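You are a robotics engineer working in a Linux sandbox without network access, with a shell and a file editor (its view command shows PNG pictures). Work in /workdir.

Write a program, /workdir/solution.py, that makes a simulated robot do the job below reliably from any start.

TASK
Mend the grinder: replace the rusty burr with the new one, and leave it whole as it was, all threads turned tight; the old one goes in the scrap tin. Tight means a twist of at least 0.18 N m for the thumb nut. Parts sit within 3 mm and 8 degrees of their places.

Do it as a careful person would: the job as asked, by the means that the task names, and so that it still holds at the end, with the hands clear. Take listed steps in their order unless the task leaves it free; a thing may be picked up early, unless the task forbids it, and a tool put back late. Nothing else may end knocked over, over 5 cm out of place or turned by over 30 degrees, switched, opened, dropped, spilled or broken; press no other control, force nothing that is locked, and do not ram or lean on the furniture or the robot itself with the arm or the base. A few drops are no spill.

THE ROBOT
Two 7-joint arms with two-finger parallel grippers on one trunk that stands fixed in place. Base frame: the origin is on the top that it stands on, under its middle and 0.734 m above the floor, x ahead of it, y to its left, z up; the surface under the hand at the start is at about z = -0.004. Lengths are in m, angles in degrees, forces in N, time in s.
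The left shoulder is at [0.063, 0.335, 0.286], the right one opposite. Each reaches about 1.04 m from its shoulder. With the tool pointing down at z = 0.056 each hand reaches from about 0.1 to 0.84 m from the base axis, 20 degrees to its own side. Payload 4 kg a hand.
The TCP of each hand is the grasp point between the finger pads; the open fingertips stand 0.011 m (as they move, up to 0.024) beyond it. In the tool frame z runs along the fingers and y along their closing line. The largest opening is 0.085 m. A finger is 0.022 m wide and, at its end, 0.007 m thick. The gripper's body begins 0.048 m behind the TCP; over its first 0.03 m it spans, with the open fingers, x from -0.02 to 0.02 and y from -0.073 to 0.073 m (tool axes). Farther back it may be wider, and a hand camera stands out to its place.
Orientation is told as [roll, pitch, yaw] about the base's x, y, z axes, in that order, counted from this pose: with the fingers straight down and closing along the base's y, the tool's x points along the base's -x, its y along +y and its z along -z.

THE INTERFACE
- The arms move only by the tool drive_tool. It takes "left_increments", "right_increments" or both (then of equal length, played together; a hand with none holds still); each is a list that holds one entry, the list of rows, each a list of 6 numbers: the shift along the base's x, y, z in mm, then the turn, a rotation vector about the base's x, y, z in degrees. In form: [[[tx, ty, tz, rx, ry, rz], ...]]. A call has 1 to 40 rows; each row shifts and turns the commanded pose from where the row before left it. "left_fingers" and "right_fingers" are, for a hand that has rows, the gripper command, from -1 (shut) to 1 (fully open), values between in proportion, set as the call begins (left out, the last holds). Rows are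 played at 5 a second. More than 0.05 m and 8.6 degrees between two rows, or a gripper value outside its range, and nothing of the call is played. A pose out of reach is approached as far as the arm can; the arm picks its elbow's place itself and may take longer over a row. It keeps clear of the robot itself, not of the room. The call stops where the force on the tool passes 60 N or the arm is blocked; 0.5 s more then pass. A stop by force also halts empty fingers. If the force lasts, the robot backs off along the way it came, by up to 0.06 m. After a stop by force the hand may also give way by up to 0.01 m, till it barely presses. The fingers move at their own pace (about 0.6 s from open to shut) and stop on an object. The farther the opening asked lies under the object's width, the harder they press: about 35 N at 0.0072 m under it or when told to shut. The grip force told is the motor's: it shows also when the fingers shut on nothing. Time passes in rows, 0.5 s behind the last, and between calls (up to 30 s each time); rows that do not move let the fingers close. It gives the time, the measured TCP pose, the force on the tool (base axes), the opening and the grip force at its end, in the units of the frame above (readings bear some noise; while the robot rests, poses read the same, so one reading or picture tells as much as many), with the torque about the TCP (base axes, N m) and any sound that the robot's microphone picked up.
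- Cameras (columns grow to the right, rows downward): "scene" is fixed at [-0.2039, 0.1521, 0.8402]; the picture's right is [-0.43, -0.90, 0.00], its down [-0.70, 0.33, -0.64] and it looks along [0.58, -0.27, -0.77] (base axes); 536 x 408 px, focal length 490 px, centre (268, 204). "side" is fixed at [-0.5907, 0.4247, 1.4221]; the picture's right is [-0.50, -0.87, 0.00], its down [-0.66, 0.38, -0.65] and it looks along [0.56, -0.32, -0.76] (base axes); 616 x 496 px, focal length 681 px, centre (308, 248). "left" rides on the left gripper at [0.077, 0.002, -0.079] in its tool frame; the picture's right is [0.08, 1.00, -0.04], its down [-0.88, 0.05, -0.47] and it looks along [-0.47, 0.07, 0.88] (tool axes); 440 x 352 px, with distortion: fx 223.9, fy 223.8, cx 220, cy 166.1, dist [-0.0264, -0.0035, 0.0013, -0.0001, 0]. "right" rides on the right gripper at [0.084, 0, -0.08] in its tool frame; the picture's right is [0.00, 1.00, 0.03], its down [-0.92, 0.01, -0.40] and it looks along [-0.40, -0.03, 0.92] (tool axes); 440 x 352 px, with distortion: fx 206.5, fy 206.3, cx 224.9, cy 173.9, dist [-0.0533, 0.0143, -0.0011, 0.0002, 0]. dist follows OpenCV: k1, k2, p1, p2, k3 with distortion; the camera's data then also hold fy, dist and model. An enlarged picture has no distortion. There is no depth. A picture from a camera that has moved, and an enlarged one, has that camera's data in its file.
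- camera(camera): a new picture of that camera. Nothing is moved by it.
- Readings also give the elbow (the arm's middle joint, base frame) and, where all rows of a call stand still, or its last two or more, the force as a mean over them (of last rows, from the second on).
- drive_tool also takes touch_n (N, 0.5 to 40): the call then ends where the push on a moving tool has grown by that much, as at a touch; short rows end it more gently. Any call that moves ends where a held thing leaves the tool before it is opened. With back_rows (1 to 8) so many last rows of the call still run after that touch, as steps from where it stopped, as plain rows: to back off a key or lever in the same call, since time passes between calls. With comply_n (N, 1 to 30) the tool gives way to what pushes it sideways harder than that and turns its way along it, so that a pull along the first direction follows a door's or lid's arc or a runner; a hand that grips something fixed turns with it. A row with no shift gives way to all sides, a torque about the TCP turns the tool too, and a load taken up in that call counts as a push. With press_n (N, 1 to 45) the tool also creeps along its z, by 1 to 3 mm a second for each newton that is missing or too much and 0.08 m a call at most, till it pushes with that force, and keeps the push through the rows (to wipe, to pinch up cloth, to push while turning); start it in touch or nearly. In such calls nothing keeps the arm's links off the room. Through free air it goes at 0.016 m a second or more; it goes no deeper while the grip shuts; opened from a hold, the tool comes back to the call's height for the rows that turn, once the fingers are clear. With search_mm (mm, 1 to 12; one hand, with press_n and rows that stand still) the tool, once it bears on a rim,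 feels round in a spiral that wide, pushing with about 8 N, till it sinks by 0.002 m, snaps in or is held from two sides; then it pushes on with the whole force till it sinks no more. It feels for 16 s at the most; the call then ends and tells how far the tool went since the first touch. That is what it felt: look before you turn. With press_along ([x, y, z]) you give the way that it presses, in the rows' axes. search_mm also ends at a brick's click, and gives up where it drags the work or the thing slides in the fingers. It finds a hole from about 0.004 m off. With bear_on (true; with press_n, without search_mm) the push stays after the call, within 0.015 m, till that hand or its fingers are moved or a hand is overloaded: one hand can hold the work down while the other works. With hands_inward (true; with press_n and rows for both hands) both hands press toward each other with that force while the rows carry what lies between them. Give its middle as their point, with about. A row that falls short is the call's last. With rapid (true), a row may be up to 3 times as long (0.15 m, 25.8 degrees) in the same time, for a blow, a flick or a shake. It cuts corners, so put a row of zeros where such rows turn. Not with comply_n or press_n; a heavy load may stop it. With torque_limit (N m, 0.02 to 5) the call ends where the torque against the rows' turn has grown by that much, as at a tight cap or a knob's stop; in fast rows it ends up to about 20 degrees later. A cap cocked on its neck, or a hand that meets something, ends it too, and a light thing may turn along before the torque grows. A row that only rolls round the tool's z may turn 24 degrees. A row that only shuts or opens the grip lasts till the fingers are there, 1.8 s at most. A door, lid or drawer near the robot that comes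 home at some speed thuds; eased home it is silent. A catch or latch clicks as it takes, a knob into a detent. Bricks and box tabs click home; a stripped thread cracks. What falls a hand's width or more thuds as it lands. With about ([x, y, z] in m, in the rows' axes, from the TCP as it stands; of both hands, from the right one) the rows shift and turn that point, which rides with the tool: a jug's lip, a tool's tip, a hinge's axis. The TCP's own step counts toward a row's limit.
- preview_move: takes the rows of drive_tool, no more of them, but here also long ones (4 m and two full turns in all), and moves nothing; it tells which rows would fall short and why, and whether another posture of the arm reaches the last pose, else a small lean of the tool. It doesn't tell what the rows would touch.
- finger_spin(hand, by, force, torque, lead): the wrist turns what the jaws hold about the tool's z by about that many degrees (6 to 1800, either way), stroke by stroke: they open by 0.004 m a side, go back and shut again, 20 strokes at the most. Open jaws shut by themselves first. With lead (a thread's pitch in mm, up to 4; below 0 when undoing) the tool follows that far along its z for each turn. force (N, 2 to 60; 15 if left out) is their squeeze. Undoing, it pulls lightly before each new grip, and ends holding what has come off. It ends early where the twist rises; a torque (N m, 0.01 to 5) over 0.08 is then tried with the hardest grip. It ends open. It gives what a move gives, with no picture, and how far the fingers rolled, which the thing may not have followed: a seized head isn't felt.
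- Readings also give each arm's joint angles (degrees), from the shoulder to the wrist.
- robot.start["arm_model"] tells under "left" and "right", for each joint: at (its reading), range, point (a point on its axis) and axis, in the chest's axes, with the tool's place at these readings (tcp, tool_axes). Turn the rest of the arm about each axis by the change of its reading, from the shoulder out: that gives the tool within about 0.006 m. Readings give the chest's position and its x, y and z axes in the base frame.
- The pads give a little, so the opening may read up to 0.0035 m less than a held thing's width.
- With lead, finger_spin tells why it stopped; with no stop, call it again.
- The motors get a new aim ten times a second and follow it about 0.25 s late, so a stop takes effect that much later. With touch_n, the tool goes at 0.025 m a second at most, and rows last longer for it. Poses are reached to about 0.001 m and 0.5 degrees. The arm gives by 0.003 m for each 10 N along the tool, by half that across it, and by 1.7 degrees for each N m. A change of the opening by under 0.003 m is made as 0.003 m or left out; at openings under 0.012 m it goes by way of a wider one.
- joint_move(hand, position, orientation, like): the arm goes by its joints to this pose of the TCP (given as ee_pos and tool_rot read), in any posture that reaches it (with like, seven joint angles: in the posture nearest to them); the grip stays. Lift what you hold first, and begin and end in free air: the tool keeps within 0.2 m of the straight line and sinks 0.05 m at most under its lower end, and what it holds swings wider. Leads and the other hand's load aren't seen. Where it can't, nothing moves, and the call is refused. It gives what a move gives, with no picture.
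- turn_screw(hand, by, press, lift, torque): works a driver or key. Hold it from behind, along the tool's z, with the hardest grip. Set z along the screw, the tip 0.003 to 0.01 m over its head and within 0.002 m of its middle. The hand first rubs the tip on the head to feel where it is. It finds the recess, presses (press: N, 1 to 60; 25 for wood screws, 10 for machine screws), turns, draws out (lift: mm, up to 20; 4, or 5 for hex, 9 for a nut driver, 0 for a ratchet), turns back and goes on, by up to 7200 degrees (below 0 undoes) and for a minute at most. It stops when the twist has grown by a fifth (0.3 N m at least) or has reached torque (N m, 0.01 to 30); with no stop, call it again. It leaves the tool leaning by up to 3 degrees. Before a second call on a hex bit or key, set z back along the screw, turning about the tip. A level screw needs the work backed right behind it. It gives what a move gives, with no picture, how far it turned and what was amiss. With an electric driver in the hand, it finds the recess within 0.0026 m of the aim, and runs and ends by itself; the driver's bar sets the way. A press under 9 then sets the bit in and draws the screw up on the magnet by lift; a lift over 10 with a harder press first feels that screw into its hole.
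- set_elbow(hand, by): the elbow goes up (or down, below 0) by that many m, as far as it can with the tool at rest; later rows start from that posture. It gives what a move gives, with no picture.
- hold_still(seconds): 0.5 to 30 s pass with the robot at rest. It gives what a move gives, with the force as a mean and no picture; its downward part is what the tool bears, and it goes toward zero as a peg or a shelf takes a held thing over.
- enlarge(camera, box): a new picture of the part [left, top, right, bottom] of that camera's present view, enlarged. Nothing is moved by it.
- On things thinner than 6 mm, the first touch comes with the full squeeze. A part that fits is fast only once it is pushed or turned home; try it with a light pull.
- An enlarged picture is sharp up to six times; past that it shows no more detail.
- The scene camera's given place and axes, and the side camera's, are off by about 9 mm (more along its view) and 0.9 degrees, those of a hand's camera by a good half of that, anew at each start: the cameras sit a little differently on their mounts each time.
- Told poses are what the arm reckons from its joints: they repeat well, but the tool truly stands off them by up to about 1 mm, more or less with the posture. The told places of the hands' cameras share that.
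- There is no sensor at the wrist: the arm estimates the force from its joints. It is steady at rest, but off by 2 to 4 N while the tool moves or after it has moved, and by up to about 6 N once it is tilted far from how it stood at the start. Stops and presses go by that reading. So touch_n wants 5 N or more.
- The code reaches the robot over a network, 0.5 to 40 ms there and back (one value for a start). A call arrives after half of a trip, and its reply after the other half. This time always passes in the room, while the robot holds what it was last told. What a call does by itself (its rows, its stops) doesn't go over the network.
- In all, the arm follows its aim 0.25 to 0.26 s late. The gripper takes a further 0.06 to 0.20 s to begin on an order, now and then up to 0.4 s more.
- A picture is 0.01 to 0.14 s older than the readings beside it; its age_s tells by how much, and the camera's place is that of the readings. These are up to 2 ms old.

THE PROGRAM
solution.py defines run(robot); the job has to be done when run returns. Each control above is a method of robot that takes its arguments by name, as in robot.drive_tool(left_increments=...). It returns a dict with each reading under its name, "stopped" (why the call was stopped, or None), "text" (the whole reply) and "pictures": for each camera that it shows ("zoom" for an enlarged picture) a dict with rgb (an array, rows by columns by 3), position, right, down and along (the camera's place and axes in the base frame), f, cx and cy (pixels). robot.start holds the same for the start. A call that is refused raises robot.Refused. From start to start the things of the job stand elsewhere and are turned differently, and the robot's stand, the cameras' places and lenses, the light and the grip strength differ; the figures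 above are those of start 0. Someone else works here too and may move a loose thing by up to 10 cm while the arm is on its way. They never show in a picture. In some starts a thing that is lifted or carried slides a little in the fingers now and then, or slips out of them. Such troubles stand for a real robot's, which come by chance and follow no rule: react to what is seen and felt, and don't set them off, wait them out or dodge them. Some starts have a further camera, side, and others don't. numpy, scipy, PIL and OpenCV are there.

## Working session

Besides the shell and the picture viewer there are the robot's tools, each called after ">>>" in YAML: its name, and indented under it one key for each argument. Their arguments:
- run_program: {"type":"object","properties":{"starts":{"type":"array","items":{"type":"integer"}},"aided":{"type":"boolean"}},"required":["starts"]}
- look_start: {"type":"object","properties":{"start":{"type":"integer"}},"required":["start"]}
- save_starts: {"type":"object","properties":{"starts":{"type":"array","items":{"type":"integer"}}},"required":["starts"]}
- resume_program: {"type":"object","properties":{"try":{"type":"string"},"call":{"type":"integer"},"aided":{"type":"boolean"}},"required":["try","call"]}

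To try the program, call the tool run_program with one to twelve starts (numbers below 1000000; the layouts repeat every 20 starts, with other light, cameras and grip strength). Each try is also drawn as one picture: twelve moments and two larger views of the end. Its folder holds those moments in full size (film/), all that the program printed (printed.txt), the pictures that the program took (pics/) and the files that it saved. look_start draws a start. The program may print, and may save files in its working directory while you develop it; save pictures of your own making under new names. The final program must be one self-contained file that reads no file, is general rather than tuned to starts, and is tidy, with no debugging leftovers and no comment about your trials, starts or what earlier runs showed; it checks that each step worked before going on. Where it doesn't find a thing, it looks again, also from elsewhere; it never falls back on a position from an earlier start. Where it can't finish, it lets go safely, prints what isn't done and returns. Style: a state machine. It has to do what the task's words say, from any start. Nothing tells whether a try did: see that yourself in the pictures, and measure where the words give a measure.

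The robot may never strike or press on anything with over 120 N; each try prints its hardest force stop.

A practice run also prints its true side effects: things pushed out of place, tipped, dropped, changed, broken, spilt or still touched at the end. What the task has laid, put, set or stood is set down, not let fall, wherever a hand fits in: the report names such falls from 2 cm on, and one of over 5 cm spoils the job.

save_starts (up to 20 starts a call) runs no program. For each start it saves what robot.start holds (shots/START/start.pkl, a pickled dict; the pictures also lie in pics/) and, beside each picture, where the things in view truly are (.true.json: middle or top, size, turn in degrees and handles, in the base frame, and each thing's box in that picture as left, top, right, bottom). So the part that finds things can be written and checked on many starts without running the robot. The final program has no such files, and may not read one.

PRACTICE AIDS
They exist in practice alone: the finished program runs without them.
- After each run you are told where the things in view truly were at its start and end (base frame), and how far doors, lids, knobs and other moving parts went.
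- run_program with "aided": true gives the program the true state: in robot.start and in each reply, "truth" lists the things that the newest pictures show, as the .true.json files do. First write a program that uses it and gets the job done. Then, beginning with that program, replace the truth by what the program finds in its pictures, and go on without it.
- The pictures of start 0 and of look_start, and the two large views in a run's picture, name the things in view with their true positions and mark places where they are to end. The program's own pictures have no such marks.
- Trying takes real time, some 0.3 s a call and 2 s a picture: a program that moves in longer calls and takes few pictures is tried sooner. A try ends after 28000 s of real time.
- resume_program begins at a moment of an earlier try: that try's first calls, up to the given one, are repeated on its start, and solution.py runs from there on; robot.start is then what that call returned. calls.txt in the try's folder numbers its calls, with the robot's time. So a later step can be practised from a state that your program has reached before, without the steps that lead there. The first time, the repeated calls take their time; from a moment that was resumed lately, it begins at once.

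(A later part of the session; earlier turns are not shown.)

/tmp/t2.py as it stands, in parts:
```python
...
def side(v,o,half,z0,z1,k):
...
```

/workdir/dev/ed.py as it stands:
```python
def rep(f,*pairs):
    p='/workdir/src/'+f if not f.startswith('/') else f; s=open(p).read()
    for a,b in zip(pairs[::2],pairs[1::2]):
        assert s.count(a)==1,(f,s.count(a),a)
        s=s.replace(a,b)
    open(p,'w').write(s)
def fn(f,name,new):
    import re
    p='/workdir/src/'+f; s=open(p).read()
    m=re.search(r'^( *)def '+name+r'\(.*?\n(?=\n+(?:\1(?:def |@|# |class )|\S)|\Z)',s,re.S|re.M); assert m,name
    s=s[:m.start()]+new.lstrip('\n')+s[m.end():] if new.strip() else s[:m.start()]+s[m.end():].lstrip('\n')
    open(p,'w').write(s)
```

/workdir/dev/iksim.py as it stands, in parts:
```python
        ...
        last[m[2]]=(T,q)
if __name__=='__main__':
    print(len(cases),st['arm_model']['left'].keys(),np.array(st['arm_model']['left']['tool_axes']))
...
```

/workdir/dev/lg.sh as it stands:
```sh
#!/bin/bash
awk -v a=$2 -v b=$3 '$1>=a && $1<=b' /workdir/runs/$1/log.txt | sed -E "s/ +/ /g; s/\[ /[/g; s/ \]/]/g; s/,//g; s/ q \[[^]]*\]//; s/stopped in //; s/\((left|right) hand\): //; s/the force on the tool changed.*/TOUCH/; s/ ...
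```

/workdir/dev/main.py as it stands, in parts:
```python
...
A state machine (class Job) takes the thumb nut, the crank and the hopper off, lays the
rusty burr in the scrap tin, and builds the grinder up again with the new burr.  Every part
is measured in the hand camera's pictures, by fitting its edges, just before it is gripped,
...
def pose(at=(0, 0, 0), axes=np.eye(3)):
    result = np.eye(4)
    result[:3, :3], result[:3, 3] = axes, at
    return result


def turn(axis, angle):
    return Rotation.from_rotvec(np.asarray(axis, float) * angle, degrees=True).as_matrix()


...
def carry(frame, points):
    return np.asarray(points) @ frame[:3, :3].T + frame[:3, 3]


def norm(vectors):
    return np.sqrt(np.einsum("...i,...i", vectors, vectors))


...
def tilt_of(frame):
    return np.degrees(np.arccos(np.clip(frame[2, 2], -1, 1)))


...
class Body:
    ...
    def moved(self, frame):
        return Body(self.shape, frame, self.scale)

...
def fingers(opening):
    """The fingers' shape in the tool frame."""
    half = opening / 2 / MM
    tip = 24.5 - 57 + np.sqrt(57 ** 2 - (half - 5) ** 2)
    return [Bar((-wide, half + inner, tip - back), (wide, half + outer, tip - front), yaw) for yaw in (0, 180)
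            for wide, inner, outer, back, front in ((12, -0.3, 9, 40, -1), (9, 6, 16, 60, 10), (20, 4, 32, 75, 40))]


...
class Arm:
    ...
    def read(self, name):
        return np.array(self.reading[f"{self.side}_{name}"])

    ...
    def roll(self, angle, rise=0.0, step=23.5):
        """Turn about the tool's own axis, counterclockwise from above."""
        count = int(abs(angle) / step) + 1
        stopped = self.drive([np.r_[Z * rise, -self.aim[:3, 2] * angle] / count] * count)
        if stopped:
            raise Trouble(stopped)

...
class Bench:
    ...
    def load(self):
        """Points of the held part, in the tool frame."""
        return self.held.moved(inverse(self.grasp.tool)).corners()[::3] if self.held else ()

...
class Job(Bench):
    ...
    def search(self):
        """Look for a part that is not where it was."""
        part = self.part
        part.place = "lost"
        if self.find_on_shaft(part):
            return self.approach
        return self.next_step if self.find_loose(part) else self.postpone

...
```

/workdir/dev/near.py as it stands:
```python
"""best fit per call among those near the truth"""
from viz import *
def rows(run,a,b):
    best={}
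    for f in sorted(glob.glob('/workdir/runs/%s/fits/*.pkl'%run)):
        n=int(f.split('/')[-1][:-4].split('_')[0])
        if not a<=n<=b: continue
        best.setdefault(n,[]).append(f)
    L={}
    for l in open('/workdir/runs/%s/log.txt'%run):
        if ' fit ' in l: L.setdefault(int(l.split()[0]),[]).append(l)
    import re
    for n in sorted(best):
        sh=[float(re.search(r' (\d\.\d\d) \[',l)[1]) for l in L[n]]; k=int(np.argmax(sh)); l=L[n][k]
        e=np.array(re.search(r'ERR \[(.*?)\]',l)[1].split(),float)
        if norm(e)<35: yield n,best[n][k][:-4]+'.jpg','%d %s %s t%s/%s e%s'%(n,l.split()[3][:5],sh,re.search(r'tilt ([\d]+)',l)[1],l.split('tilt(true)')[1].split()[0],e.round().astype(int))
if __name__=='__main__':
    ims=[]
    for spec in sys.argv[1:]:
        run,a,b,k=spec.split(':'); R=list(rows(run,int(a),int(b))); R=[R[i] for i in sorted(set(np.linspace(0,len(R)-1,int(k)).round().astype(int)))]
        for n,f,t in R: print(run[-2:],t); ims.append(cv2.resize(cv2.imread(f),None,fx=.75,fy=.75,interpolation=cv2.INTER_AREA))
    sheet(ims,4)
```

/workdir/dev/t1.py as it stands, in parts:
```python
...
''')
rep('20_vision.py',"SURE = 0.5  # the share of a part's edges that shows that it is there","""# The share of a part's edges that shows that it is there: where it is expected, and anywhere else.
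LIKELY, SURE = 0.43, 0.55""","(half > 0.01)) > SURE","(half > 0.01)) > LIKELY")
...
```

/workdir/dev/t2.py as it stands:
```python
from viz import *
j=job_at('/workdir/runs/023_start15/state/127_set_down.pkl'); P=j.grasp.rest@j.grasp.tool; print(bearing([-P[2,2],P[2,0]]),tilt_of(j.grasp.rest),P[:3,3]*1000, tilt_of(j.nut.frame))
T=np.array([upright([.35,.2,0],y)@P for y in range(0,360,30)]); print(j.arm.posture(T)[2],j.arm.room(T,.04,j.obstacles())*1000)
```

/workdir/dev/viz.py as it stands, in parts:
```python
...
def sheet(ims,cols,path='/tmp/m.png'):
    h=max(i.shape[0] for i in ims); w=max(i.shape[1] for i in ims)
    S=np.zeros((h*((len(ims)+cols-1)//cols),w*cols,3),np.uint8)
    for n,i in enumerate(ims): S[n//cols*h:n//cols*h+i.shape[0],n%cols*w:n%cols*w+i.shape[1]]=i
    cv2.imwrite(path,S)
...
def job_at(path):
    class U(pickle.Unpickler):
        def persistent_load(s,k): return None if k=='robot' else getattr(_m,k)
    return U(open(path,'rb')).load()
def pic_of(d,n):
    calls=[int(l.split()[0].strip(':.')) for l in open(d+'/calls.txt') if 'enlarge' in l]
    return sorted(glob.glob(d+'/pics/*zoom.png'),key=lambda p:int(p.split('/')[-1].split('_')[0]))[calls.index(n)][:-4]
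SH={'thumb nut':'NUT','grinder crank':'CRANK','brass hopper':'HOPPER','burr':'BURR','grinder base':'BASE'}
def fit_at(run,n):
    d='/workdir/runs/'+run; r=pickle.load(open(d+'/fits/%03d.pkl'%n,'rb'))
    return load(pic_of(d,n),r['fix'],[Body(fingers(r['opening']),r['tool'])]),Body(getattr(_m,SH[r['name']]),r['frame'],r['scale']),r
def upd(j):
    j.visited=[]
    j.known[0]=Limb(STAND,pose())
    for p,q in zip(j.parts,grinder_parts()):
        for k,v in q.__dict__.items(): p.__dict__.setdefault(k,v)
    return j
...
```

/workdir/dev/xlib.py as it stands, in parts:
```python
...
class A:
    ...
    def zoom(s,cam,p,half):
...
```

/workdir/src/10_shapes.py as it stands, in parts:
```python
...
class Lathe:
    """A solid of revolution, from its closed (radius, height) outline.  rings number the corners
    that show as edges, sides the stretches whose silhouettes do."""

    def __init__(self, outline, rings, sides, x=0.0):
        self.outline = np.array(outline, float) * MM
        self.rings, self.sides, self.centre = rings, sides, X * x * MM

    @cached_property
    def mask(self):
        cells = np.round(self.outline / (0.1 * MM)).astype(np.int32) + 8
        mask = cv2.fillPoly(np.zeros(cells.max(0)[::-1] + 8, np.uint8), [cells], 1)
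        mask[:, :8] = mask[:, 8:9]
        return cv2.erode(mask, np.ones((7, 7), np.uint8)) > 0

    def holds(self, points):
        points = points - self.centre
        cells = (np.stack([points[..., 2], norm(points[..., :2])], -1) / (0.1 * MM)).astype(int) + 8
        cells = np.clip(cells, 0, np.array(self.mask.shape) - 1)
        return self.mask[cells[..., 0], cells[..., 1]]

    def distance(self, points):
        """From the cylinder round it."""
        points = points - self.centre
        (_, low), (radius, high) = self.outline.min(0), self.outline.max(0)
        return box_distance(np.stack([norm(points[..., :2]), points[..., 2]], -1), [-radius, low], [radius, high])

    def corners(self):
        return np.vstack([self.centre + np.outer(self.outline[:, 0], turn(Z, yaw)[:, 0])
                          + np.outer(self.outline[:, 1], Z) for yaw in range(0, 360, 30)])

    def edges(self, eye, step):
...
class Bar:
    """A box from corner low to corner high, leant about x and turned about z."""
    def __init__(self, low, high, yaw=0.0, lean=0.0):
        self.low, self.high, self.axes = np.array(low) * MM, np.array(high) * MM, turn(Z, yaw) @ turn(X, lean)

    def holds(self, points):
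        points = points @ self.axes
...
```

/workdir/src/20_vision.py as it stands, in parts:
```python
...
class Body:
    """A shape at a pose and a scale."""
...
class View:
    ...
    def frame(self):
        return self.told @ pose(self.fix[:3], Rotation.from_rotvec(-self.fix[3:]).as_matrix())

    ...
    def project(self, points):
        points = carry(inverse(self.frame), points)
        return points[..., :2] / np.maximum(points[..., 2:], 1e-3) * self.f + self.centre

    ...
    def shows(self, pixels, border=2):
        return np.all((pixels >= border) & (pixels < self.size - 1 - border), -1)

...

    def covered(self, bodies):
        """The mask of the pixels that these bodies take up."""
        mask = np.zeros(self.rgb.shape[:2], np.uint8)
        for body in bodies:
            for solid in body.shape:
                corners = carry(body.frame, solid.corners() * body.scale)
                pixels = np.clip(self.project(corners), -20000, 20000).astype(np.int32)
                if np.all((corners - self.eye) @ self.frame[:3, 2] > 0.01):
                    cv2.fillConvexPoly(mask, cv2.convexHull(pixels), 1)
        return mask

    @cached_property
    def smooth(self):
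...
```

```bash
cd /workdir; cat > dev/s.sh <<'E'
#!/bin/bash
awk -v a=$2 -v b=$3 '$1>=a && $1<=b' /workdir/runs/$1/log.txt | grep -v STATE | sed -E "s/ +/ /g; s/\[ /[/g; s/ \]/]/g; s/,//g; s/(left|right)_fingers/f/; s/'//g; s/\. drive//; s/ out of reach approached as far as the arm can//; s/\(1 is at the shoulder\)//g" | cut -c1-${4:-230}
E
bash dev/s.sh 026_start35 66 164 120 | awk 'NR<=14 || NR%9==0' ; echo; bash dev/s.sh 026_start32 198 212 260 | grep -v TROUBLE| tail -11; echo; bash dev/s.sh 026_start34 744 751 280| grep -v TROUBLE
```

```text
 66 125 fit sight brass hopper 0.91 [228.7 -22.1 76.5] yaw 29.6 tilt 0.0 ERR [-0.3 -0.1 -0.5] yaw 120 tilt(true) 0
 67 125 fit sight thumb nut 0.88 [229.1 -22.3 166.1] yaw 0.0 tilt 0.0 ERR [0.1 -0.3 0.1] yaw 90 tilt(true) 0 nutyaw -90.
 68 127  r 3 [228.6 -22.2 246.4] [-0.1 -0.1 141.2] F [1.6 1.6 -0.6] Mz 0.13 w 38.9 0.1 q [62 9 1 107 0 62 -99] 
 69 130  r 4 {touch_n: 9} [229.5 -22.6 193.5] [0.0 -0.1 141.2] F [-1.5 -1.5 0.0] Mz 0.21 w 38.9 0.1 q [64 13 4 113 -1 52
 70 131  r 1 {f: -1.0} [229.6 -22.4 193.6] [-0.1 -0.1 141.7] F [-0.5 -0.2 0.5] Mz 0.17 w 23.9 37.3 q [64 13 4 113 -1 52 
 71 134  r 9 [228.1 -21.7 194.3] [0.2 0.6 -18.2] F [-5.2 0.2 -0.5] Mz -0.18 w 23.9 38.1 q [9 57 -100 111 56 86 38] 
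 72 136  r 1 {f: -0.08} [227.9 -21.8 194.3] [0.2 0.7 -17.7] F [0.8 0.3 -0.9] Mz -0.15 w 38.9 0.0 q [9 57 -100 112 55 85 
 73 139  r 9 [228.9 -22.7 195.1] [0.1 0.0 141.2] F [1.1 -0.5 -1.7] Mz -0.01 w 38.9 0.1 q [96 16 44 114 -14 54 -83] 
 74 140  r 3 [229.2 -22.8 195.] [0.2 0.0 141.5] F [1.0 -0.2 -1.7] Mz 0.04 w 38.9 0.1 q [96 16 44 114 -14 54 -83] 
 75 141  r 1 {f: -1.0} [229.1 -23. 195.] [0.2 0.0 141.5] F [0.3 -0.3 -1.8] Mz 0.02 w 24.4 37.8 q [96 16 44 114 -14 54 -8
 76 144  r 9 [227.9 -21.6 195.8] [0.1 0.6 -18.1] F [-4.6 1.9 -1.0] Mz -0.16 w 24.4 37.7 q [8 46 -90 111 48 75 47] 
 77 146  r 1 {f: -0.08} [227.6 -21.6 195.8] [0.1 0.7 -17.6] F [1.2 1.7 -0.5] Mz -0.11 w 39.1 0.2 q [7 47 -90 111 48 75 4
 78 149  r 9 [229.3 -22. 195.6] [-0.1 0.3 141.2] F [0.3 0.7 -0.8] Mz -0.03 w 39.1 0.1 q [107 19 59 114 -20 56 -76] 
 79 150  r 3 [229.4 -22.3 194.5] [-0.1 0.3 141.4] F [0.3 1.3 -0.9] Mz -0.04 w 39.1 0.1 q [106 19 58 114 -20 56 -76] 
 83 159  r 9 [229.2 -21.9 195.5] [-0.2 0.0 141.4] F [0.0 -1.1 -0.8] Mz 0.0 w 38.9 0.0 q [106 19 58 114 -20 56 -76] 
 92 177  r 1 {f: -0.08} [228.5 -21.6 197.4] [0.4 0.6 -18.0] F [0.8 1.0 -1.3] Mz -0.09 w 39.1 0.1 q [7 46 -90 111 48 75 4
101 194  r 9 [228.9 -21.7 198.9] [0.5 0.1 -18.3] F [-4.2 1.2 -1.2] Mz -0.15 w 23.7 38.1 q [7 46 -91 111 48 75 46] 
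110 210  r 1 {f: -1.0} [229.3 -22.2 198.3] [0.0 0.0 141.1] F [2.0 2.3 -0.2] Mz -0.12 w 24.4 37.5 q [106 19 58 114 -19 56
119 229  r 3 [228.8 -22.6 199.2] [0.0 0.2 141.2] F [0.9 0.2 -0.7] Mz -0.01 w 38.9 0.1 q [105 18 57 114 -18 56 -78] 
128 246  r 8 {touch_n: 6} [228.1 -21.5 199.5] [0.4 0.1 -18.3] F [-3.2 4.5 -1.7] Mz -0.03 w 24.4 38.0 q [8 47 -92 111 49 
137 264  r 3 [228.5 -22.1 198.9] [-0.2 0.2 141.2] F [-0.8 1.5 0.5] Mz 0.14 w 38.9 0.1 q [104 18 55 114 -17 56 -79] 
146 280  r 8 {touch_n: 6} [229.1 -21.5 201.6] [0.3 -0.6 -18.8] F [4.3 0.5 1.0] Mz -0.24 w 24.4 37.5 q [8 48 -93 111 50 7
155 297  r 3 [226.3 -23.4 199.] [-0.4 -0.1 141.8] F [0.9 0.1 0.7] Mz 0.13 w 39.1 0.1 q [102 16 51 115 -15 55 -81] 
164 315  r 8 {touch_n: 6} [228.4 -22.4 204.3] [-0.1 -0.2 -18.2] F [1.6 1.0 -1.6] Mz -0.15 w 24.4 37.7 q [8 51 -96 110 51

202 365  l 8 [404.8 -71. 305.1] [0.2 32.4 93.5] F [1.4 0.2 -0.7] Mz -0.15 w 24.8 38.0 q [165 -32 106 97 15 45 29] 
203 366 . set_e l 0 {by: 0.2} [404.8 -71.1 304.9] [0.2 32.5 93.5] F [1.7 -1.1 -1.1] Mz -0.09 w 24.8 38.0 q [171 -24 122 97 -2 44 45] [left hand: row 1]
204 368  l 8 [362.3 -170.3 304.6] [-0.1 40.9 84.6] F [0.8 -1.4 -0.1] Mz -0.1 w 24.8 37.9 q [175 -46 95 96 37 41 14] [left hand: row 4 (row 4: joint 1 at its end ; short by 0.026 m and 3.0 degrees)]
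205 369  l 2 [362.3 -170.2 304.6] [-0.1 40.9 84.6] F [0.5 -1.4 -0.1] Mz -0.07 w 24.8 38.1 q [175 -46 95 96 37 41 14] 
206 370  l 3 {touch_n: 10} [362.3 -170.2 304.6] [-0.1 40.9 84.6] F [0.6 -1.5 -0.3] Mz -0.09 w 24.8 38.0 q [175 -46 95 96 37 41 14] 
207 372 . set_e l 0 {by: 0.2} [362.3 -170.2 304.6] [-0.1 40.9 84.6] F [0.6 -1.4 -0.1] Mz -0.08 w 24.8 38.0 q [175 -46 95 96 37 41 14] [left hand: row 1]
208 373  l 6 [361.4 -170.7 300.4] [-0.1 40.9 84.6] F [1.9 -0.7 0.7] Mz -0.17 w 24.8 38.0 q [175 -50 91 96 44 43 9] [left hand: row 2 (row 2: joint 1 at its end ; short by 0.02 m and 0.0 degrees)]
209 374  l 2 [361.5 -170.8 300.6] [-0.1 40.9 84.6] F [2.0 -0.9 0.7] Mz -0.17 w 24.8 38.0 q [175 -50 91 96 44 43 9] 
210 375  l 3 {touch_n: 10} [361.5 -170.8 300.6] [-0.1 40.9 84.6] F [2.0 -1.0 0.9] Mz -0.18 w 24.8 37.9 q [175 -50 91 96 44 43 9] 
211 378 . set_e l 0 {by: 0.2} [361.5 -170.8 300.6] [-0.1 40.9 84.6] F [1.2 -1.4 -1.5] Mz -0.23 w 24.8 37.7 q [175 -48 93 96 42 42 11] [left hand: row 1]
212 378  l 6 [360.3 -172. 288.7] [-0.2 41.6 84.6] F [0.9 -1.1 -0.8] Mz -0.1 w 24.8 38.2 q [175 -50 93 98 45 40 8] [left hand: row 2 (row 2: joint 1 at its end ; short by 0.013 m and 0.0 degrees)]

744 1517  r 8 [510. -140.3 191.7] [-0.1 5.0 -128.0] F [-0.6 -0.9 -1.2] Mz -0.15 w 31.8 0.1 q [162 -39 119 94 36 63 0] 
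745 1518 . set_e r 0 {by: 0.2} [509.6 -140.2 191.8] [-0.1 5.1 -128.0] F [-0.9 -0.5 -1.9] Mz -0.08 w 31.8 0.0 q [170 -33 135 94 24 58 11] [right hand: row 1]
746 1520  r 8 [467.8 -2.5 145.9] [0.0 6.6 -106.9] F [0.3 -0.7 -0.6] Mz -0.11 w 31.8 0.0 q [175 -66 91 92 68 81 -13] [right hand: row 6 (row 6: joint 1 at its end ; short by 0.017 m and 2.0 degrees)]
747 1521  r 2 [467.6 -2.7 146.] [0.0 6.5 -106.8] F [0.2 -0.7 -0.5] Mz -0.11 w 31.8 0.0 q [175 -66 91 92 68 81 -13] 
748 1522  r 1 {f: -0.25} [467.6 -2.7 146.] [0.0 6.5 -106.8] F [0.2 -0.7 -0.6] Mz -0.1 w 31.8 0.0 q [175 -66 91 92 68 81 -13] 
749 1524  r 9 [468.9 -3.1 241.2] [0.0 6.6 -106.9] F [0.0 0.2 -1.1] Mz -0.13 w 31.8 0.1 q [175 -53 93 83 54 84 -4] [right hand: row 6 (row 6: joint 1 at its end ; short by 0.008 m and 0.0 degrees)]
750 1526  r 1 {f: -0.25} [468.8 -3.2 240.8] [0.0 6.5 -106.9] F [0.0 0.2 -1.2] Mz -0.13 w 31.8 0.1 q [175 -54 93 83 54 84 -4] 
751 1527  r 11 [467. -0.7 236.] [0.4 6.9 -106.3] F [0.1 0.4 -0.5] Mz -0.05 w 31.8 0.1 q [175 -54 93 84 55 83 -5] [right hand: row 2 (row 2: joint 1 at its end ; short by 0.024 m and 2.0 degrees)]
```

```bash
cd /workdir && bash dev/lg.sh 026_start35 123 165 130 | sed -E 's/Mz //; s/ [0-9.]+ *$//; s/\{f: (-?[0-9.]+)\}/f\1/; s/\{touch_n: 6\}/T/' | grep -v ' r 3 '; grep -E '^128' runs/026_start35/log.txt | cut -c170-
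```

```text
123 236  r 1 f-0.08 [228.8 -22. 199.8] [-0.1 -0.1 -18.6] F [0.3 0.3 -0.6] -0.04 w 39.1
124 239  r 9 [228.4 -22.3 199.8] [-1.0 0.2 141.0] F [1.1 1.1 0.1] -0.07 w 39.1
126 241  r 1 f-1.0 [229.8 -22.8 199.1] [-0.5 0.3 141.3] F [1.4 1.9 0.0] 0.07 w 24.4
127 244  r 9 [228.1 -21.6 199.5] [0.4 0.2 -18.6] F [-5.0 6.8 -1.2] -0.05 w 24.4
128 246  r 8 T [228.1 -21.5 199.5] [0.4 0.1 -18.3] F [-3.2 4.5 -1.7] -0.03 w 24.4 38.0 ["row 6 TOUCH
129 248  r 1 f-0.08 [228.2 -21.5 199.5] [0.3 0.1 -18.0] F [0.3 0.3 -0.7] -0.03 w 39.1
130 251  r 9 [229.6 -22.9 200.3] [-0.9 -0.7 141.2] F [0.3 0.7 0.6] -0.2 w 39.1
132 254  r 1 f-1.0 [230.6 -23.5 199.8] [-0.5 -0.6 140.8] F [2.3 2.3 -1.3] -0.21 w 23.7
133 257  r 9 [228.1 -21.8 200.5] [0.9 0.9 -19.3] F [-3.6 4.5 0.5] -0.01 w 23.7
134 258  r 8 T [228.2 -22.1 202.9] [0.9 1.0 -19.3] F [-0.2 1.6 -1.7] -0.16 w 23.7 38.4 ["row 7 TOUCH
135 259  r 1 f-0.08 [228.2 -22.2 202.9] [0.9 1.0 -19.3] F [0.0 0.5 -1.3] -0.17 w 38.9
136 262  r 9 [227.5 -22. 203.] [-0.6 -1.4 140.6] F [0.7 0.8 0.2] 0.05 w 38.9
138 265  r 1 f-1.0 [228.6 -21.7 198.9] [-0.3 0.2 141.2] F [-0.8 2.9 0.9] 0.06 w 23.7
139 268  r 9 [230.6 -22.4 201.3] [0.5 -0.2 -18.9] F [2.7 1.2 0.5] -0.28 w 24.4
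140 270  r 8 T [230.5 -22.4 201.3] [0.5 -0.3 -18.8] F [4.0 -0.4 -0.5] -0.16 w 24.4 38.3 ["row 6 TOUCH
141 270  r 1 f-0.08 [229. -22.6 201.4] [0.0 -0.2 -18.8] F [0.9 -0.2 0.1] -0.15 w 39.1
142 274  r 9 [228.5 -22.7 200.9] [-1.0 0.2 141.1] F [1.1 0.2 -0.5] -0.06 w 39.1
144 276  r 1 f-1.0 [228.6 -21.9 198.8] [-0.5 0.0 141.3] F [1.4 1.9 0.7] -0.06 w 23.7
145 279  r 9 [229.2 -21.5 201.6] [0.2 -0.5 -18.8] F [1.8 -0.2 4.8] -0.4 w 24.4
146 280  r 8 T [229.1 -21.5 201.6] [0.3 -0.6 -18.8] F [4.3 0.5 1.0] -0.24 w 24.4 37.5 ["row 6 TOUCH
147 282  r 1 f-0.08 [227.8 -22. 201.4] [0.3 -0.7 -18.8] F [1.8 0.6 0.3] -0.18 w 39.1
148 285  r 9 [227.6 -22.5 201.7] [-0.8 0.6 141.2] F [0.9 2.1 -1.2] 0.03 w 39.1
150 287  r 1 f-1.0 [228.4 -22.2 198.8] [-0.4 0.2 141.3] F [1.6 2.2 0.3] 0.01 w 23.7
151 290  r 9 [230.2 -21.7 201.2] [0.6 -0.2 -19.0] F [2.2 1.3 0.5] -0.38 w 24.4
152 292  r 8 T [230.2 -21.7 201.2] [0.6 -0.2 -19.0] F [2.4 1.3 -3.2] -0.16 w 24.4 37.3 ["row 5 TOUCH
153 293  r 1 f-0.08 [228. -22.7 201.4] [0.1 -0.1 -18.5] F [0.0 0.6 -1.3] -0.13 w 39.1
154 296  r 9 [228. -22.9 201.7] [-1.3 0.1 141.3] F [0.5 0.1 0.9] 0.08 w 39.1
156 299  r 1 f-1.0 [227.5 -21.9 199.3] [-0.7 -0.1 141.8] F [2.8 2.4 0.6] 0.03 w 23.9
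157 302  r 9 [227.1 -23.7 200.7] [0.5 -0.1 -18.9] F [0.5 -0.3 1.6] -0.2 w 24.4
158 304  r 8 T [227.1 -23.7 200.7] [0.5 -0.1 -18.8] F [0.7 -0.4 -1.2] 0.02 w 24.4 38.2 ["row 5 TOUCH
159 305  r 1 f-0.08 [227.1 -23.7 200.6] [0.5 -0.1 -18.3] F [0.3 -0.1 -0.9] 0.08 w 39.1
160 308  r 9 [226.4 -23.4 200.7] [-0.6 0.1 141.5] F [1.2 -0.2 0.1] -0.13 w 39.1
162 310  r 1 f-1.0 [226.5 -24.6 198.5] [0.4 0.1 141.7] F [-1.4 -3.0 0.6] -0.11 w 23.9
163 313  r 9 [229.8 -22. 202.] [0.2 -0.3 -18.0] F [2.6 -0.8 3.3] -0.13 w 24.4
164 315  r 8 T [228.4 -22.4 204.3] [-0.1 -0.2 -18.2] F [1.6 1.0 -1.6] -0.15 w 24.4
164 315 STATE lift thumb nut right cpu
165 317  r 4 {touch_n: 10} [228.3 -22.4 220.] [-0.1 -0.2 -18.2] F [-0.1 0.4 -2.5] -0.36 w 24.4
 (right hand): the force on the tool changed by as much as was asked; the commanded pose now lies on the row's line, as far along as the tool got"]
```

```bash
cd /workdir/dev && cat > track.py <<'E'
"""true pose history of a thing: track.py RUN name a b"""
import pickle,glob,sys,numpy as np
np.set_printoptions(precision=0,suppress=True)
last=None;o=[]
for f in sorted(glob.glob('/workdir/runs/%s/fits/???.pkl'%sys.argv[1])):
    t=pickle.load(open(f,'rb'))['truth'].get(sys.argv[2])
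    if not t or not int(sys.argv[3])<=t['n']<=int(sys.argv[4]): continue
    c=np.r_[np.array(t['centre'])*1000,t['tilt']]
    if last is None or np.linalg.norm(c-last)>4: o.append('%d:%s'%(t['n'],','.join('%d'%v for v in c))); last=c
print(sys.argv[1],*o)
E
python track.py 026_start35 'brass hopper' 270 900; python track.py 026_start33 'brass hopper' 260 950;  python track.py 026_start34 'brass hopper' 260 470; python track.py 026_start34 'rusty burr' 460 800; python track.py 022_start8 'brass hopper' 110 300; cd ..; bash dev/lg.sh 026_start35 300 321 150 | grep -v recognise
```

```text
026_start35 274:224,-23,116,0 280:224,-22,232,0 291:116,-107,30,71 315:9,-126,85,24 320:19,-132,81,34 327:-1331,-262,-700,71 328:-1321,-71,-700,71 329:-1264,-156,-700,71 330:-1427,-78,-700,71
026_start33 261:264,100,122,0 267:264,99,240,0 278:162,342,37,180 724:344,258,82,142 729:343,258,35,144 741:303,285,79,72 746:302,291,33,71 762:344,-83,87,13 767:345,-84,78,34 768:355,-75,128,49 804:301,278,81,148 809:299,281,35,144 819:347,242,79,72 824:346,242,33,71 845:85,101,87,12 850:85,101,75,46 859:-1265,-1030,-695,144
026_start34 260:557,24,119,0 266:557,23,234,0 279:336,-187,40,51 453:417,-46,87,12 458:416,-57,36,0
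026_start34 464:557,24,99,0 470:557,24,213,0 480:554,48,106,0
022_start8 110:350,-223,119,0 122:350,-222,210,1 130:386,-16,119,0
300 589  l 35 [90.5 -121.1 90.4] [0.2 7.0 -153.8] F [1.8 -0.1 0.3] Mz -0.03 w 63.3 0.0 
301 589 fit sight brass hopper 0.82 [82.7 -123.6 15.7] yaw 115.7 tilt 71.0 ERR [-0.1 -0.3 -1.6] yaw 161 tilt(true) 71
301 589 STATE grip hopper left cpu 92
302 591  l 3 [88.6 -120. 90.3] [1.5 7.8 -154.1] F [1.7 0.7 0.2] Mz -0.14 w 63.3 0.1 
303 594  l 4 {touch_n: 9} [88.7 -120. 34.8] [1.5 7.8 -154.1] F [2.7 -0.4 1.2] Mz -0.1 w 63.3 0.0 
304 596  l 1 {f: -1.0} [88.6 -119.8 34.9] [1.7 7.7 -154.5] F [1.7 -0.6 1.0] Mz 0.04 w 48.3 38.0 
304 596 STATE lift hopper left cpu 92
305 598  l 5 {touch_n: 10} [89.1 -120.3 75.1] [1.7 7.5 -154.5] F [1.5 -0.7 -1.8] Mz -0.13 w 48.3 38.1 
305 598 STATE set_down hopper left cpu 92
306 602  l 8 [87.2 -120.5 246.1] [1.5 8.8 -161.0] F [0.9 0.2 -1.2] Mz -0.33 w 48.3 37.8 
307 604  l 8 [77.3 -124.4 246.3] [1.2 17.2 157.6] F [2.1 -0.8 -3.0] Mz -0.23 w 48.3 37.9 
308 606  l 8 [66.9 -127.5 246.1] [1.2 25.2 117.0] F [-0.2 -1.3 -2.6] Mz -0.04 w 48.3 37.8 
309 609  l 8 [56.8 -131.2 245.6] [0.6 33.0 75.4] F [0.6 -0.8 -2.1] Mz -0.06 w 48.3 37.3 
310 611  l 8 [47. -134.4 246.1] [0.2 41.4 34.4] F [-0.9 0.8 -2.2] Mz 0.04 w 48.3 37.5 
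311 613  l 7 [37.7 -137.3 246.5] [-0.1 47.8 0.0] F [-1.1 1.5 -1.5] Mz 0.07 w 48.3 37.2 
312 616 . set_e l 0 {by: 0.2} [37.6 -137.2 246.2] [0.0 47.8 0.1] F [-1.2 1.6 -1.2] Mz 0.04 w 48.3 37.9 [left hand out of reach approached as far as th
313 618  l 7 [29.5 -138.7 246.4] [-0.5 54.7 -34.3] F [-0.5 2.4 0.0] Mz 0.32 w 48.3 38.0 
314 620  l 7 [28.7 -139. 66.8] [-0.1 54.9 -34.3] F [-0.2 1.6 -0.1] Mz 0.02 w 48.3 37.3 
315 620 fit sight_in_hand brass hopper 0.74 [21.7 -134. 49.] yaw -124.6 tilt 24.2 ERR [-0.6 0.9 -0.3] yaw 133 tilt(true) 24
315 620 fit sight_in_hand brass hopper 0.73 [21.8 -134. 49.] yaw -124.7 tilt 24.2 ERR [-0.6 0.9 -0.3] yaw 133 tilt(true) 24
316 623  l 4 {touch_n: 9} [28.6 -137.8 33.2] [-0.9 55.1 -33.9] F [-1.0 2.0 0.8] Mz 0.21 w 48.3 37.1 
317 625  l 16 {touch_n: 6} [28.5 -138.6 20.5] [-1.0 55.5 -34.1] F [-0.6 2.7 2.6] Mz 0.39 w 48.3 37.6 ["row 10 TOUCH
318 626  l 1 {f: 0.49} [28.6 -138.5 20.4] [-1.0 55.5 -34.1] F [-0.4 2.6 2.5] Mz 0.26 w 63.9 0.7 
319 628  l 6 [29. -138.7 75.3] [-1.0 55.3 -34.0] F [-1.5 1.5 -0.9] Mz -0.18 w 64.4 1.7 
319 628 STATE check hopper left cpu 95
320 628 fit sight brass hopper 0.27 [5.2 -122.2 -6.6] yaw -124.7 tilt 0.0 ERR [-13.8 9.8 -48.5] yaw 125 tilt(true) 34
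320 628 STATE search hopper left cpu 95
321 631  l 8 [28.5 -137.5 254.8] [-0.8 52.2 -26.7] F [-1.0 1.4 0.2] Mz 0.03 w 64.4 2.0 
```

```bash
cd /workdir/dev && python near.py 026_start33:274:490:6 026_start34:273:440:4 026_start34:477:525:2 | cut -c1-110
```

```text
33 279 recog [0.39, 0.36, 0.38] t0/180 e[ 2 -9 -1]
33 280 recog [0.39, 0.33, 0.34] t1/180 e[ 1 -9 -1]
33 288 recog [0.43, 0.54, 0.41] t70/180 e[-26 -13  -2]
33 305 recog [0.38, 0.4, 0.37] t72/180 e[-11  -9  -4]
33 384 recog [0.24, 0.31, 0.27] t70/180 e[-29  15  -3]
33 433 recog [0.2, 0.29, 0.3] t143/180 e[ 14 -19   0]
34 309 recog [0.23, 0.45, 0.3] t68/51 e[-7 -3 -6]
34 424 recog [0.24, 0.29, 0.42] t145/51 e[-7  2 -6]
34 430 recog [0.26, 0.38, 0.34] t72/51 e[ 4 -4 -8]
34 431 recog [0.26, 0.21, 0.38, 0.35, 0.34, 0.27, 0.26, 0.37, 0.24, 0.28, 0.27, 0.32, 0.24, 0.28, 0.4, 0.72, 0
34 480 find_ [0.23] t2/0 e[  3 -23  22]
34 513 sight [0.53] t103/0 e[-28  -2 -14]
```

View /tmp/m.png

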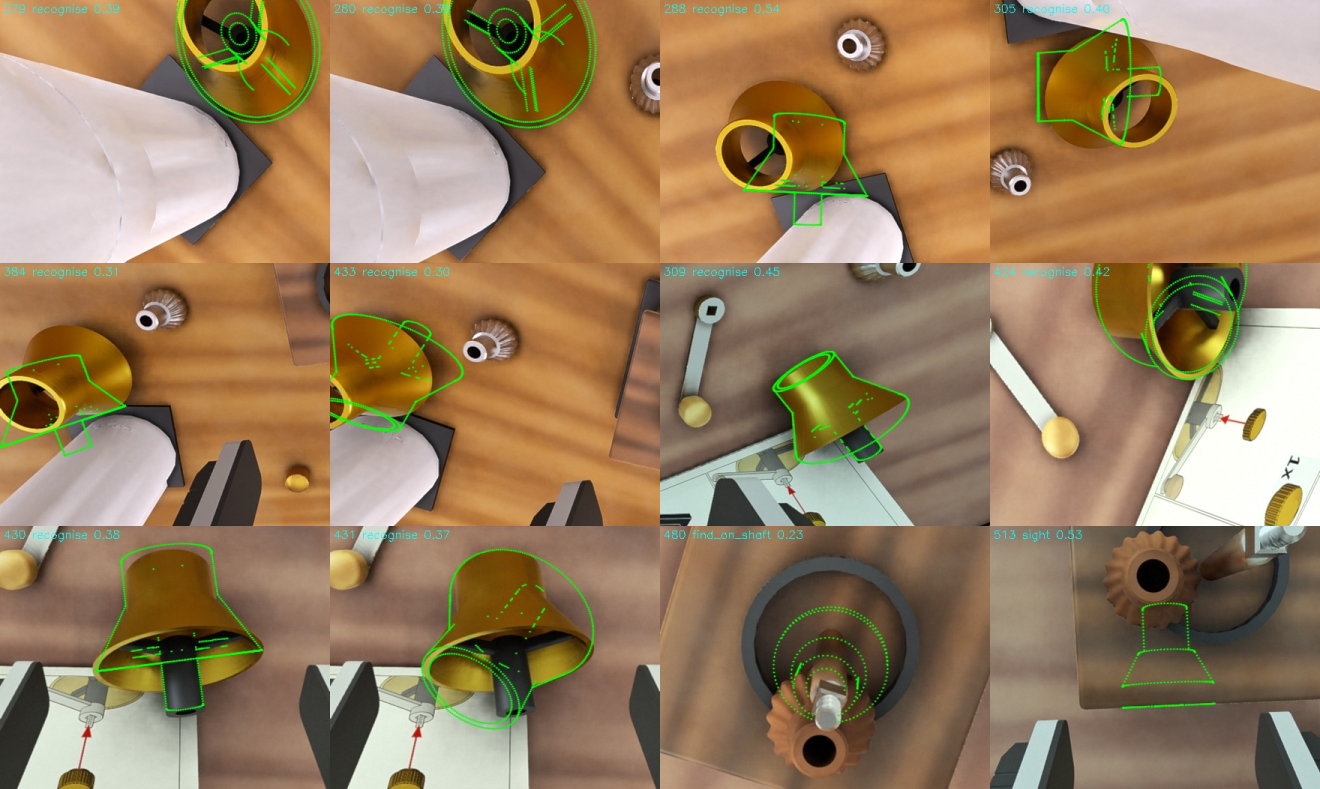

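```bash
cd /workdir/dev && python - <<'E'
from ed import rep, fn
rep('10_shapes.py','''    def corners(self):
        return np.vstack([self.centre + np.outer(self.outline[:, 0], turn(Z, yaw)[:, 0])
                          + np.outer(self.outline[:, 1], Z) for yaw in range(0, 360, 30)])
''','''    @cached_property
    def pieces(self):
        """The corners of the convex pieces that make up its silhouette."""
        out = np.array([turn(Z, yaw)[:, 0] for yaw in np.arange(0, 360, 22.5)])
        rings = [self.centre + radius * out + height * Z for radius, height in self.outline]
        return np.concatenate([rings, np.roll(rings, 1, 0)], 1)

    def corners(self):
        return self.pieces[:, :16].reshape(-1, 3)
''','''turn(Z, yaw) @ turn(X, lean)
''','''turn(Z, yaw) @ turn(X, lean)
        self.pieces = [self.corners()]
''')
fn('20_vision.py','covered','''
    def covered(self, bodies):
        """The mask of the pixels that these bodies take up."""
        mask = np.zeros(self.rgb.shape[:2], np.uint8)
        for body in bodies:
            for piece in (piece for solid in body.shape for piece in solid.pieces):
                corners = carry(body.frame, piece * body.scale)
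                pixels = np.clip(self.project(corners), -20000, 20000).round().astype(np.int32)
                if np.all((corners - self.eye) @ self.frame[:3, 2] > 0.01):
                    cv2.fillConvexPoly(mask, cv2.convexHull(pixels), 1)
        return mask
''')
rep('/workdir/dev/viz.py','def upd(j):','Bar.pieces=cached_property(lambda s:[s.corners()]); Bar.pieces.__set_name__(Bar,"pieces")\ndef upd(j):')
E
python build.py; cat > pal.py <<'E'
from viz import *
import re
from scipy.ndimage import gaussian_filter
BINS=(40,40,10)
def tints(view):
    c=np.sqrt(cv2.blur((view.rgb/view.white).astype(np.float32),(3,3))+4); s=c.sum(2)
    v=[(c[...,0]-c[...,1])/s/0.4+0.25,(c[...,1]-c[...,2])/s/0.4+0.25,s/50]
    return np.ravel_multi_index([(x*n).astype(int) for x,n in zip(v,BINS)],BINS,mode='clip')
def palette(t):
    return gaussian_filter(np.bincount(t.ravel(),minlength=np.prod(BINS)).reshape(BINS)/t.size,0.8).ravel()
NAME={'thumb nut':'thumb nut','crank':'grinder crank','hopper':'brass hopper','rusty burr':'rusty burr','new burr':'burr'}
def episodes(run):
    d='/workdir/runs/'+run; L=open(d+'/log.txt').read().split('\n')[:-1]; off=1 if any('Refused' in l for l in L[:5]) else 0
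    calls=[int(l.split()[0])+off for l in open(d+'/calls.txt') if 'enlarge' in l]
    pics=dict(zip(calls,sorted(glob.glob(d+'/pics/*zoom.png'),key=lambda p:int(p.split('/')[-1].split('_')[0]))))
    sf=sorted(glob.glob(d+'/state/*search.pkl'))
    if not sf: return
    j=job_at(sf[-1]); arms={a.side[0]:a for a in (j.arm,j.idle)}; who={}; cur=None; ev={}
    for l in L:
        m=re.search(r'^ *(\d+).*\. (drive|joint|set_e) (\w) .*?\[([-\d. ]+)\] \[([-\d., ]+)\] F.* w ([\d.]+)',l)
        if m: ev[int(m[1])]=(m[3],pose(np.array(m[4].split(),float)/1000,Rotation.from_euler('xyz',eval(m[5]),degrees=True).as_matrix()@np.diag([-1,1,-1])),float(m[6])/1000)
    def V(n):
        s,T,w=ev[max(k for k in ev if k<n)]; v=load(pics[n][:-4],arms[s].fix,[Body(fingers(w),T)]); v.white=arms[s].white; v.side=s; v.tool=T; return v
    n0=[int(l.split()[0]) for l in L if 'STATE measure' in l][0]
    bg=np.mean([palette(tints(V(n))) for n in calls if n<=n0],0); P={}; done=set()
    for i,l in enumerate(L):
        w=l.split(); n=int(w[0])
        if w[2]=='STATE': part=' '.join(w[4:-3])
        if w[2]=='fit' and w[3] in('sight','sight_in_hand') and NAME[part].split()[-1] in l and float(re.search(r' (\d\.\d\d) \[',l)[1])>.43 and part not in done:
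            r=pickle.load(open(d+'/fits/%03d.pkl'%n,'rb')); v=V(n); b=Body(getattr(sys.modules['main'],SH[r['name']]),r['frame'],r['scale'])
            m=cv2.erode(v.covered([b])&~v.covered(v.fingers),np.ones((5,5)))>0; P.setdefault(part,[]).append(palette(tints(v)[m]))
        if w[2:4]==['STATE','search'] and part in P and part not in done:
            done.add(part); e=next(int(x.split()[0]) for x in L[i+1:] if 'STATE grip' in x or 'END' in x or 'STATE lift' in x or ('STATE' in x and part not in x))
            fits={int(x.split()[0]) for x in L if ' fit ' in x}; ns=[k for k in calls if n<k<=e]
            T=[pickle.load(open(d+'/fits/%03d.pkl'%k,'rb'))['truth'].get(NAME[part]) for k in ns if k in fits]; T=[t for t in T if t and t['n']>n]
            if T: yield dict(run=run,part=part,n=n,V=V,wide=[k for k in ns if k not in fits],close=[k for k in ns if k in fits],truth=T[0],fg=np.mean(P[part],0),bg=bg,job=upd(job_at(d+'/state/%03d_search.pkl'%n)))
RUNS=['023_start12','023_start13','023_start14','023_start15','025_start28','026_start32','026_start33','026_start34','026_start35']
if __name__=='__main__':
    ims=[]
    for run in RUNS:
        for e in episodes(run):
            for n in e['wide']:
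                v=e['V'](n); u=v.project(np.array(e['truth']['centre']))
                if v.shows(u,30):
                    like=(e['fg']/(e['fg']+2*e['bg']+1e-4))[tints(v)]
                    a=np.dstack([like*255]*3).astype(np.uint8); cv2.circle(a,tuple(u.astype(int).tolist()),60,(0,0,255),1); cv2.putText(a,run[-2:]+e['part'],(4,30),0,1,(0,255,0),2)
                    ims.append(cv2.resize(np.hstack([v.rgb[:,:,::-1],a]),None,fx=.33,fy=.33,interpolation=cv2.INTER_AREA)); break
    sheet(ims,5); print(len(ims))
E
python pal.py
```

```text
21
```

View /tmp/m.png

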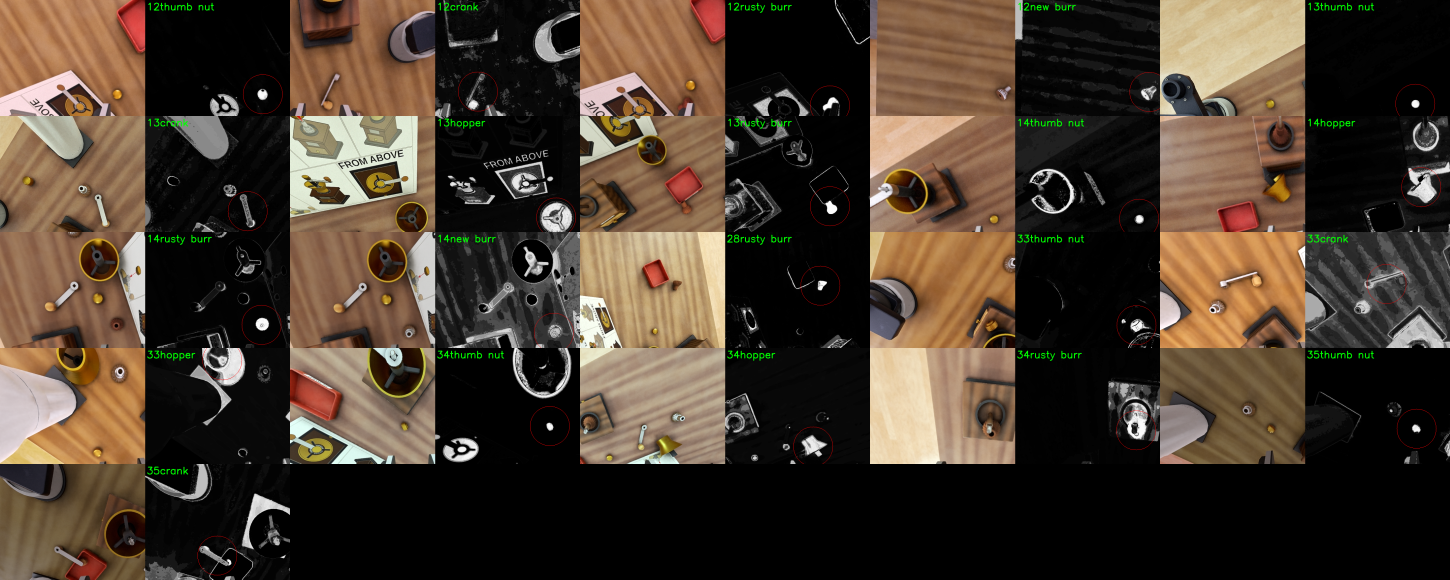

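```bash
cd /workdir/dev && cat > pal2.py <<'E'
from pal import *
import main
def contrast(v,b,e,t):
    free=1-v.covered(v.fingers); m=v.covered([b]); k=int(np.sqrt(m.sum())/3)|1
    band=(cv2.dilate(m,np.ones((k+4,k+4)))-cv2.dilate(m,np.ones((3,3))))&free>0; m=(m&free)>0
    if m.sum()<20 or band.sum()<20: return 0,0
    like=(e['fg']/(e['fg']+e['bg']+palette(t[~m])+1e-4))
    a,c=palette(t[m]),palette(t[band])
    return like[t[m]].mean()-like[t[band]].mean(),1-np.minimum(a,c).sum()
R={}
for run in RUNS:
    d='/workdir/runs/'+run; L={}
    for l in open(d+'/log.txt'):
        if ' fit recognise' in l: L.setdefault(int(l.split()[0]),[]).append(l)
    for e in episodes(run):
        for n in [n for n in e['close'] if n in L][:70]:
            v=None
            for k,l in enumerate(L[n]):
                s=float(re.search(r' (\d\.\d\d) \[',l)[1])
                if s<.38: continue
                if v is None: v=e['V'](n); t=tints(v)
                r=pickle.load(open(d+'/fits/%03d%s.pkl'%(n,'_%d'%k if k else ''),'rb')); b=Body(getattr(main,SH[r['name']]),r['frame'],r['scale'])
                tr=r['truth'][NAME[e['part']]]; c=b.moved(pose()).corners(); err=norm(carry(b.frame,(c.min(0)+c.max(0))/2)-tr['centre'])
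                kind='true' if err<.005 and abs(tilt_of(b.frame)-tr['tilt'])<16 else 'near' if err<.03 else 'false'
                R.setdefault((e['part'],kind),[]).append((s,*contrast(v,b,e,t)))
for k in sorted(R):
    a=np.array(R[k]); print(*k,len(a),*['%s %s'%(n,np.percentile(x,[0,50,90,100])) for n,x in zip(('share','con','sep'),a.T)])
E
time python pal2.py
```

```text
crank false 157 share [0.38 0.48 0.61 0.74] con [-0.08  0.03  0.13  0.46] sep [0.26 0.48 0.57 0.8 ]
crank near 43 share [0.39 0.47 0.67 0.74] con [-0.07  0.2   0.45  0.53] sep [0.2  0.46 0.83 0.92]
crank true 20 share [0.38 0.7  0.8  0.86] con [0.17 0.5  0.66 0.72] sep [0.37 0.77 0.95 0.96]
hopper false 89 share [0.38 0.44 0.56 0.66] con [-0.1   0.01  0.16  0.25] sep [0.   0.39 0.57 0.69]
hopper near 21 share [0.38 0.41 0.45 0.54] con [0.19 0.52 0.6  0.7 ] sep [0.51 0.81 0.86 0.88]
hopper true 12 share [0.74 0.85 0.92 0.93] con [0.56 0.69 0.74 0.79] sep [0.85 0.97 0.98 0.99]
new burr false 4 share [0.41 0.44 0.47 0.47] con [-0.04  0.07  0.17  0.19] sep [0.24 0.34 0.5  0.54]
new burr near 3 share [0.38 0.39 0.48 0.5 ] con [0.33 0.36 0.39 0.4 ] sep [0.5  0.51 0.6  0.63]
new burr true 4 share [0.66 0.72 0.74 0.75] con [0.4  0.55 0.69 0.7 ] sep [0.64 0.79 0.9  0.9 ]
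rusty burr false 42 share [0.38 0.44 0.57 0.61] con [-0.1   0.    0.03  0.13] sep [0.11 0.35 0.45 0.6 ]
rusty burr near 17 share [0.38 0.42 0.47 0.49] con [0.09 0.59 0.85 0.92] sep [0.43 0.66 0.87 0.93]
rusty burr true 8 share [0.48 0.67 0.76 0.79] con [0.75 0.94 0.96 0.96] sep [0.8  0.96 0.98 0.98]
thumb nut false 103 share [0.38 0.43 0.54 0.73] con [-0.09 -0.    0.09  0.19] sep [0.15 0.42 0.53 0.66]
thumb nut near 40 share [0.38 0.58 0.66 0.74] con [0.48 0.74 0.93 0.94] sep [0.61 0.85 0.99 0.99]
thumb nut true 14 share [0.71 0.93 0.99 1.  ] con [0.76 0.89 0.93 0.94] sep [0.96 0.99 0.99 1.  ]
real	0m9.165s
user	0m8.893s
sys	0m0.243s
```

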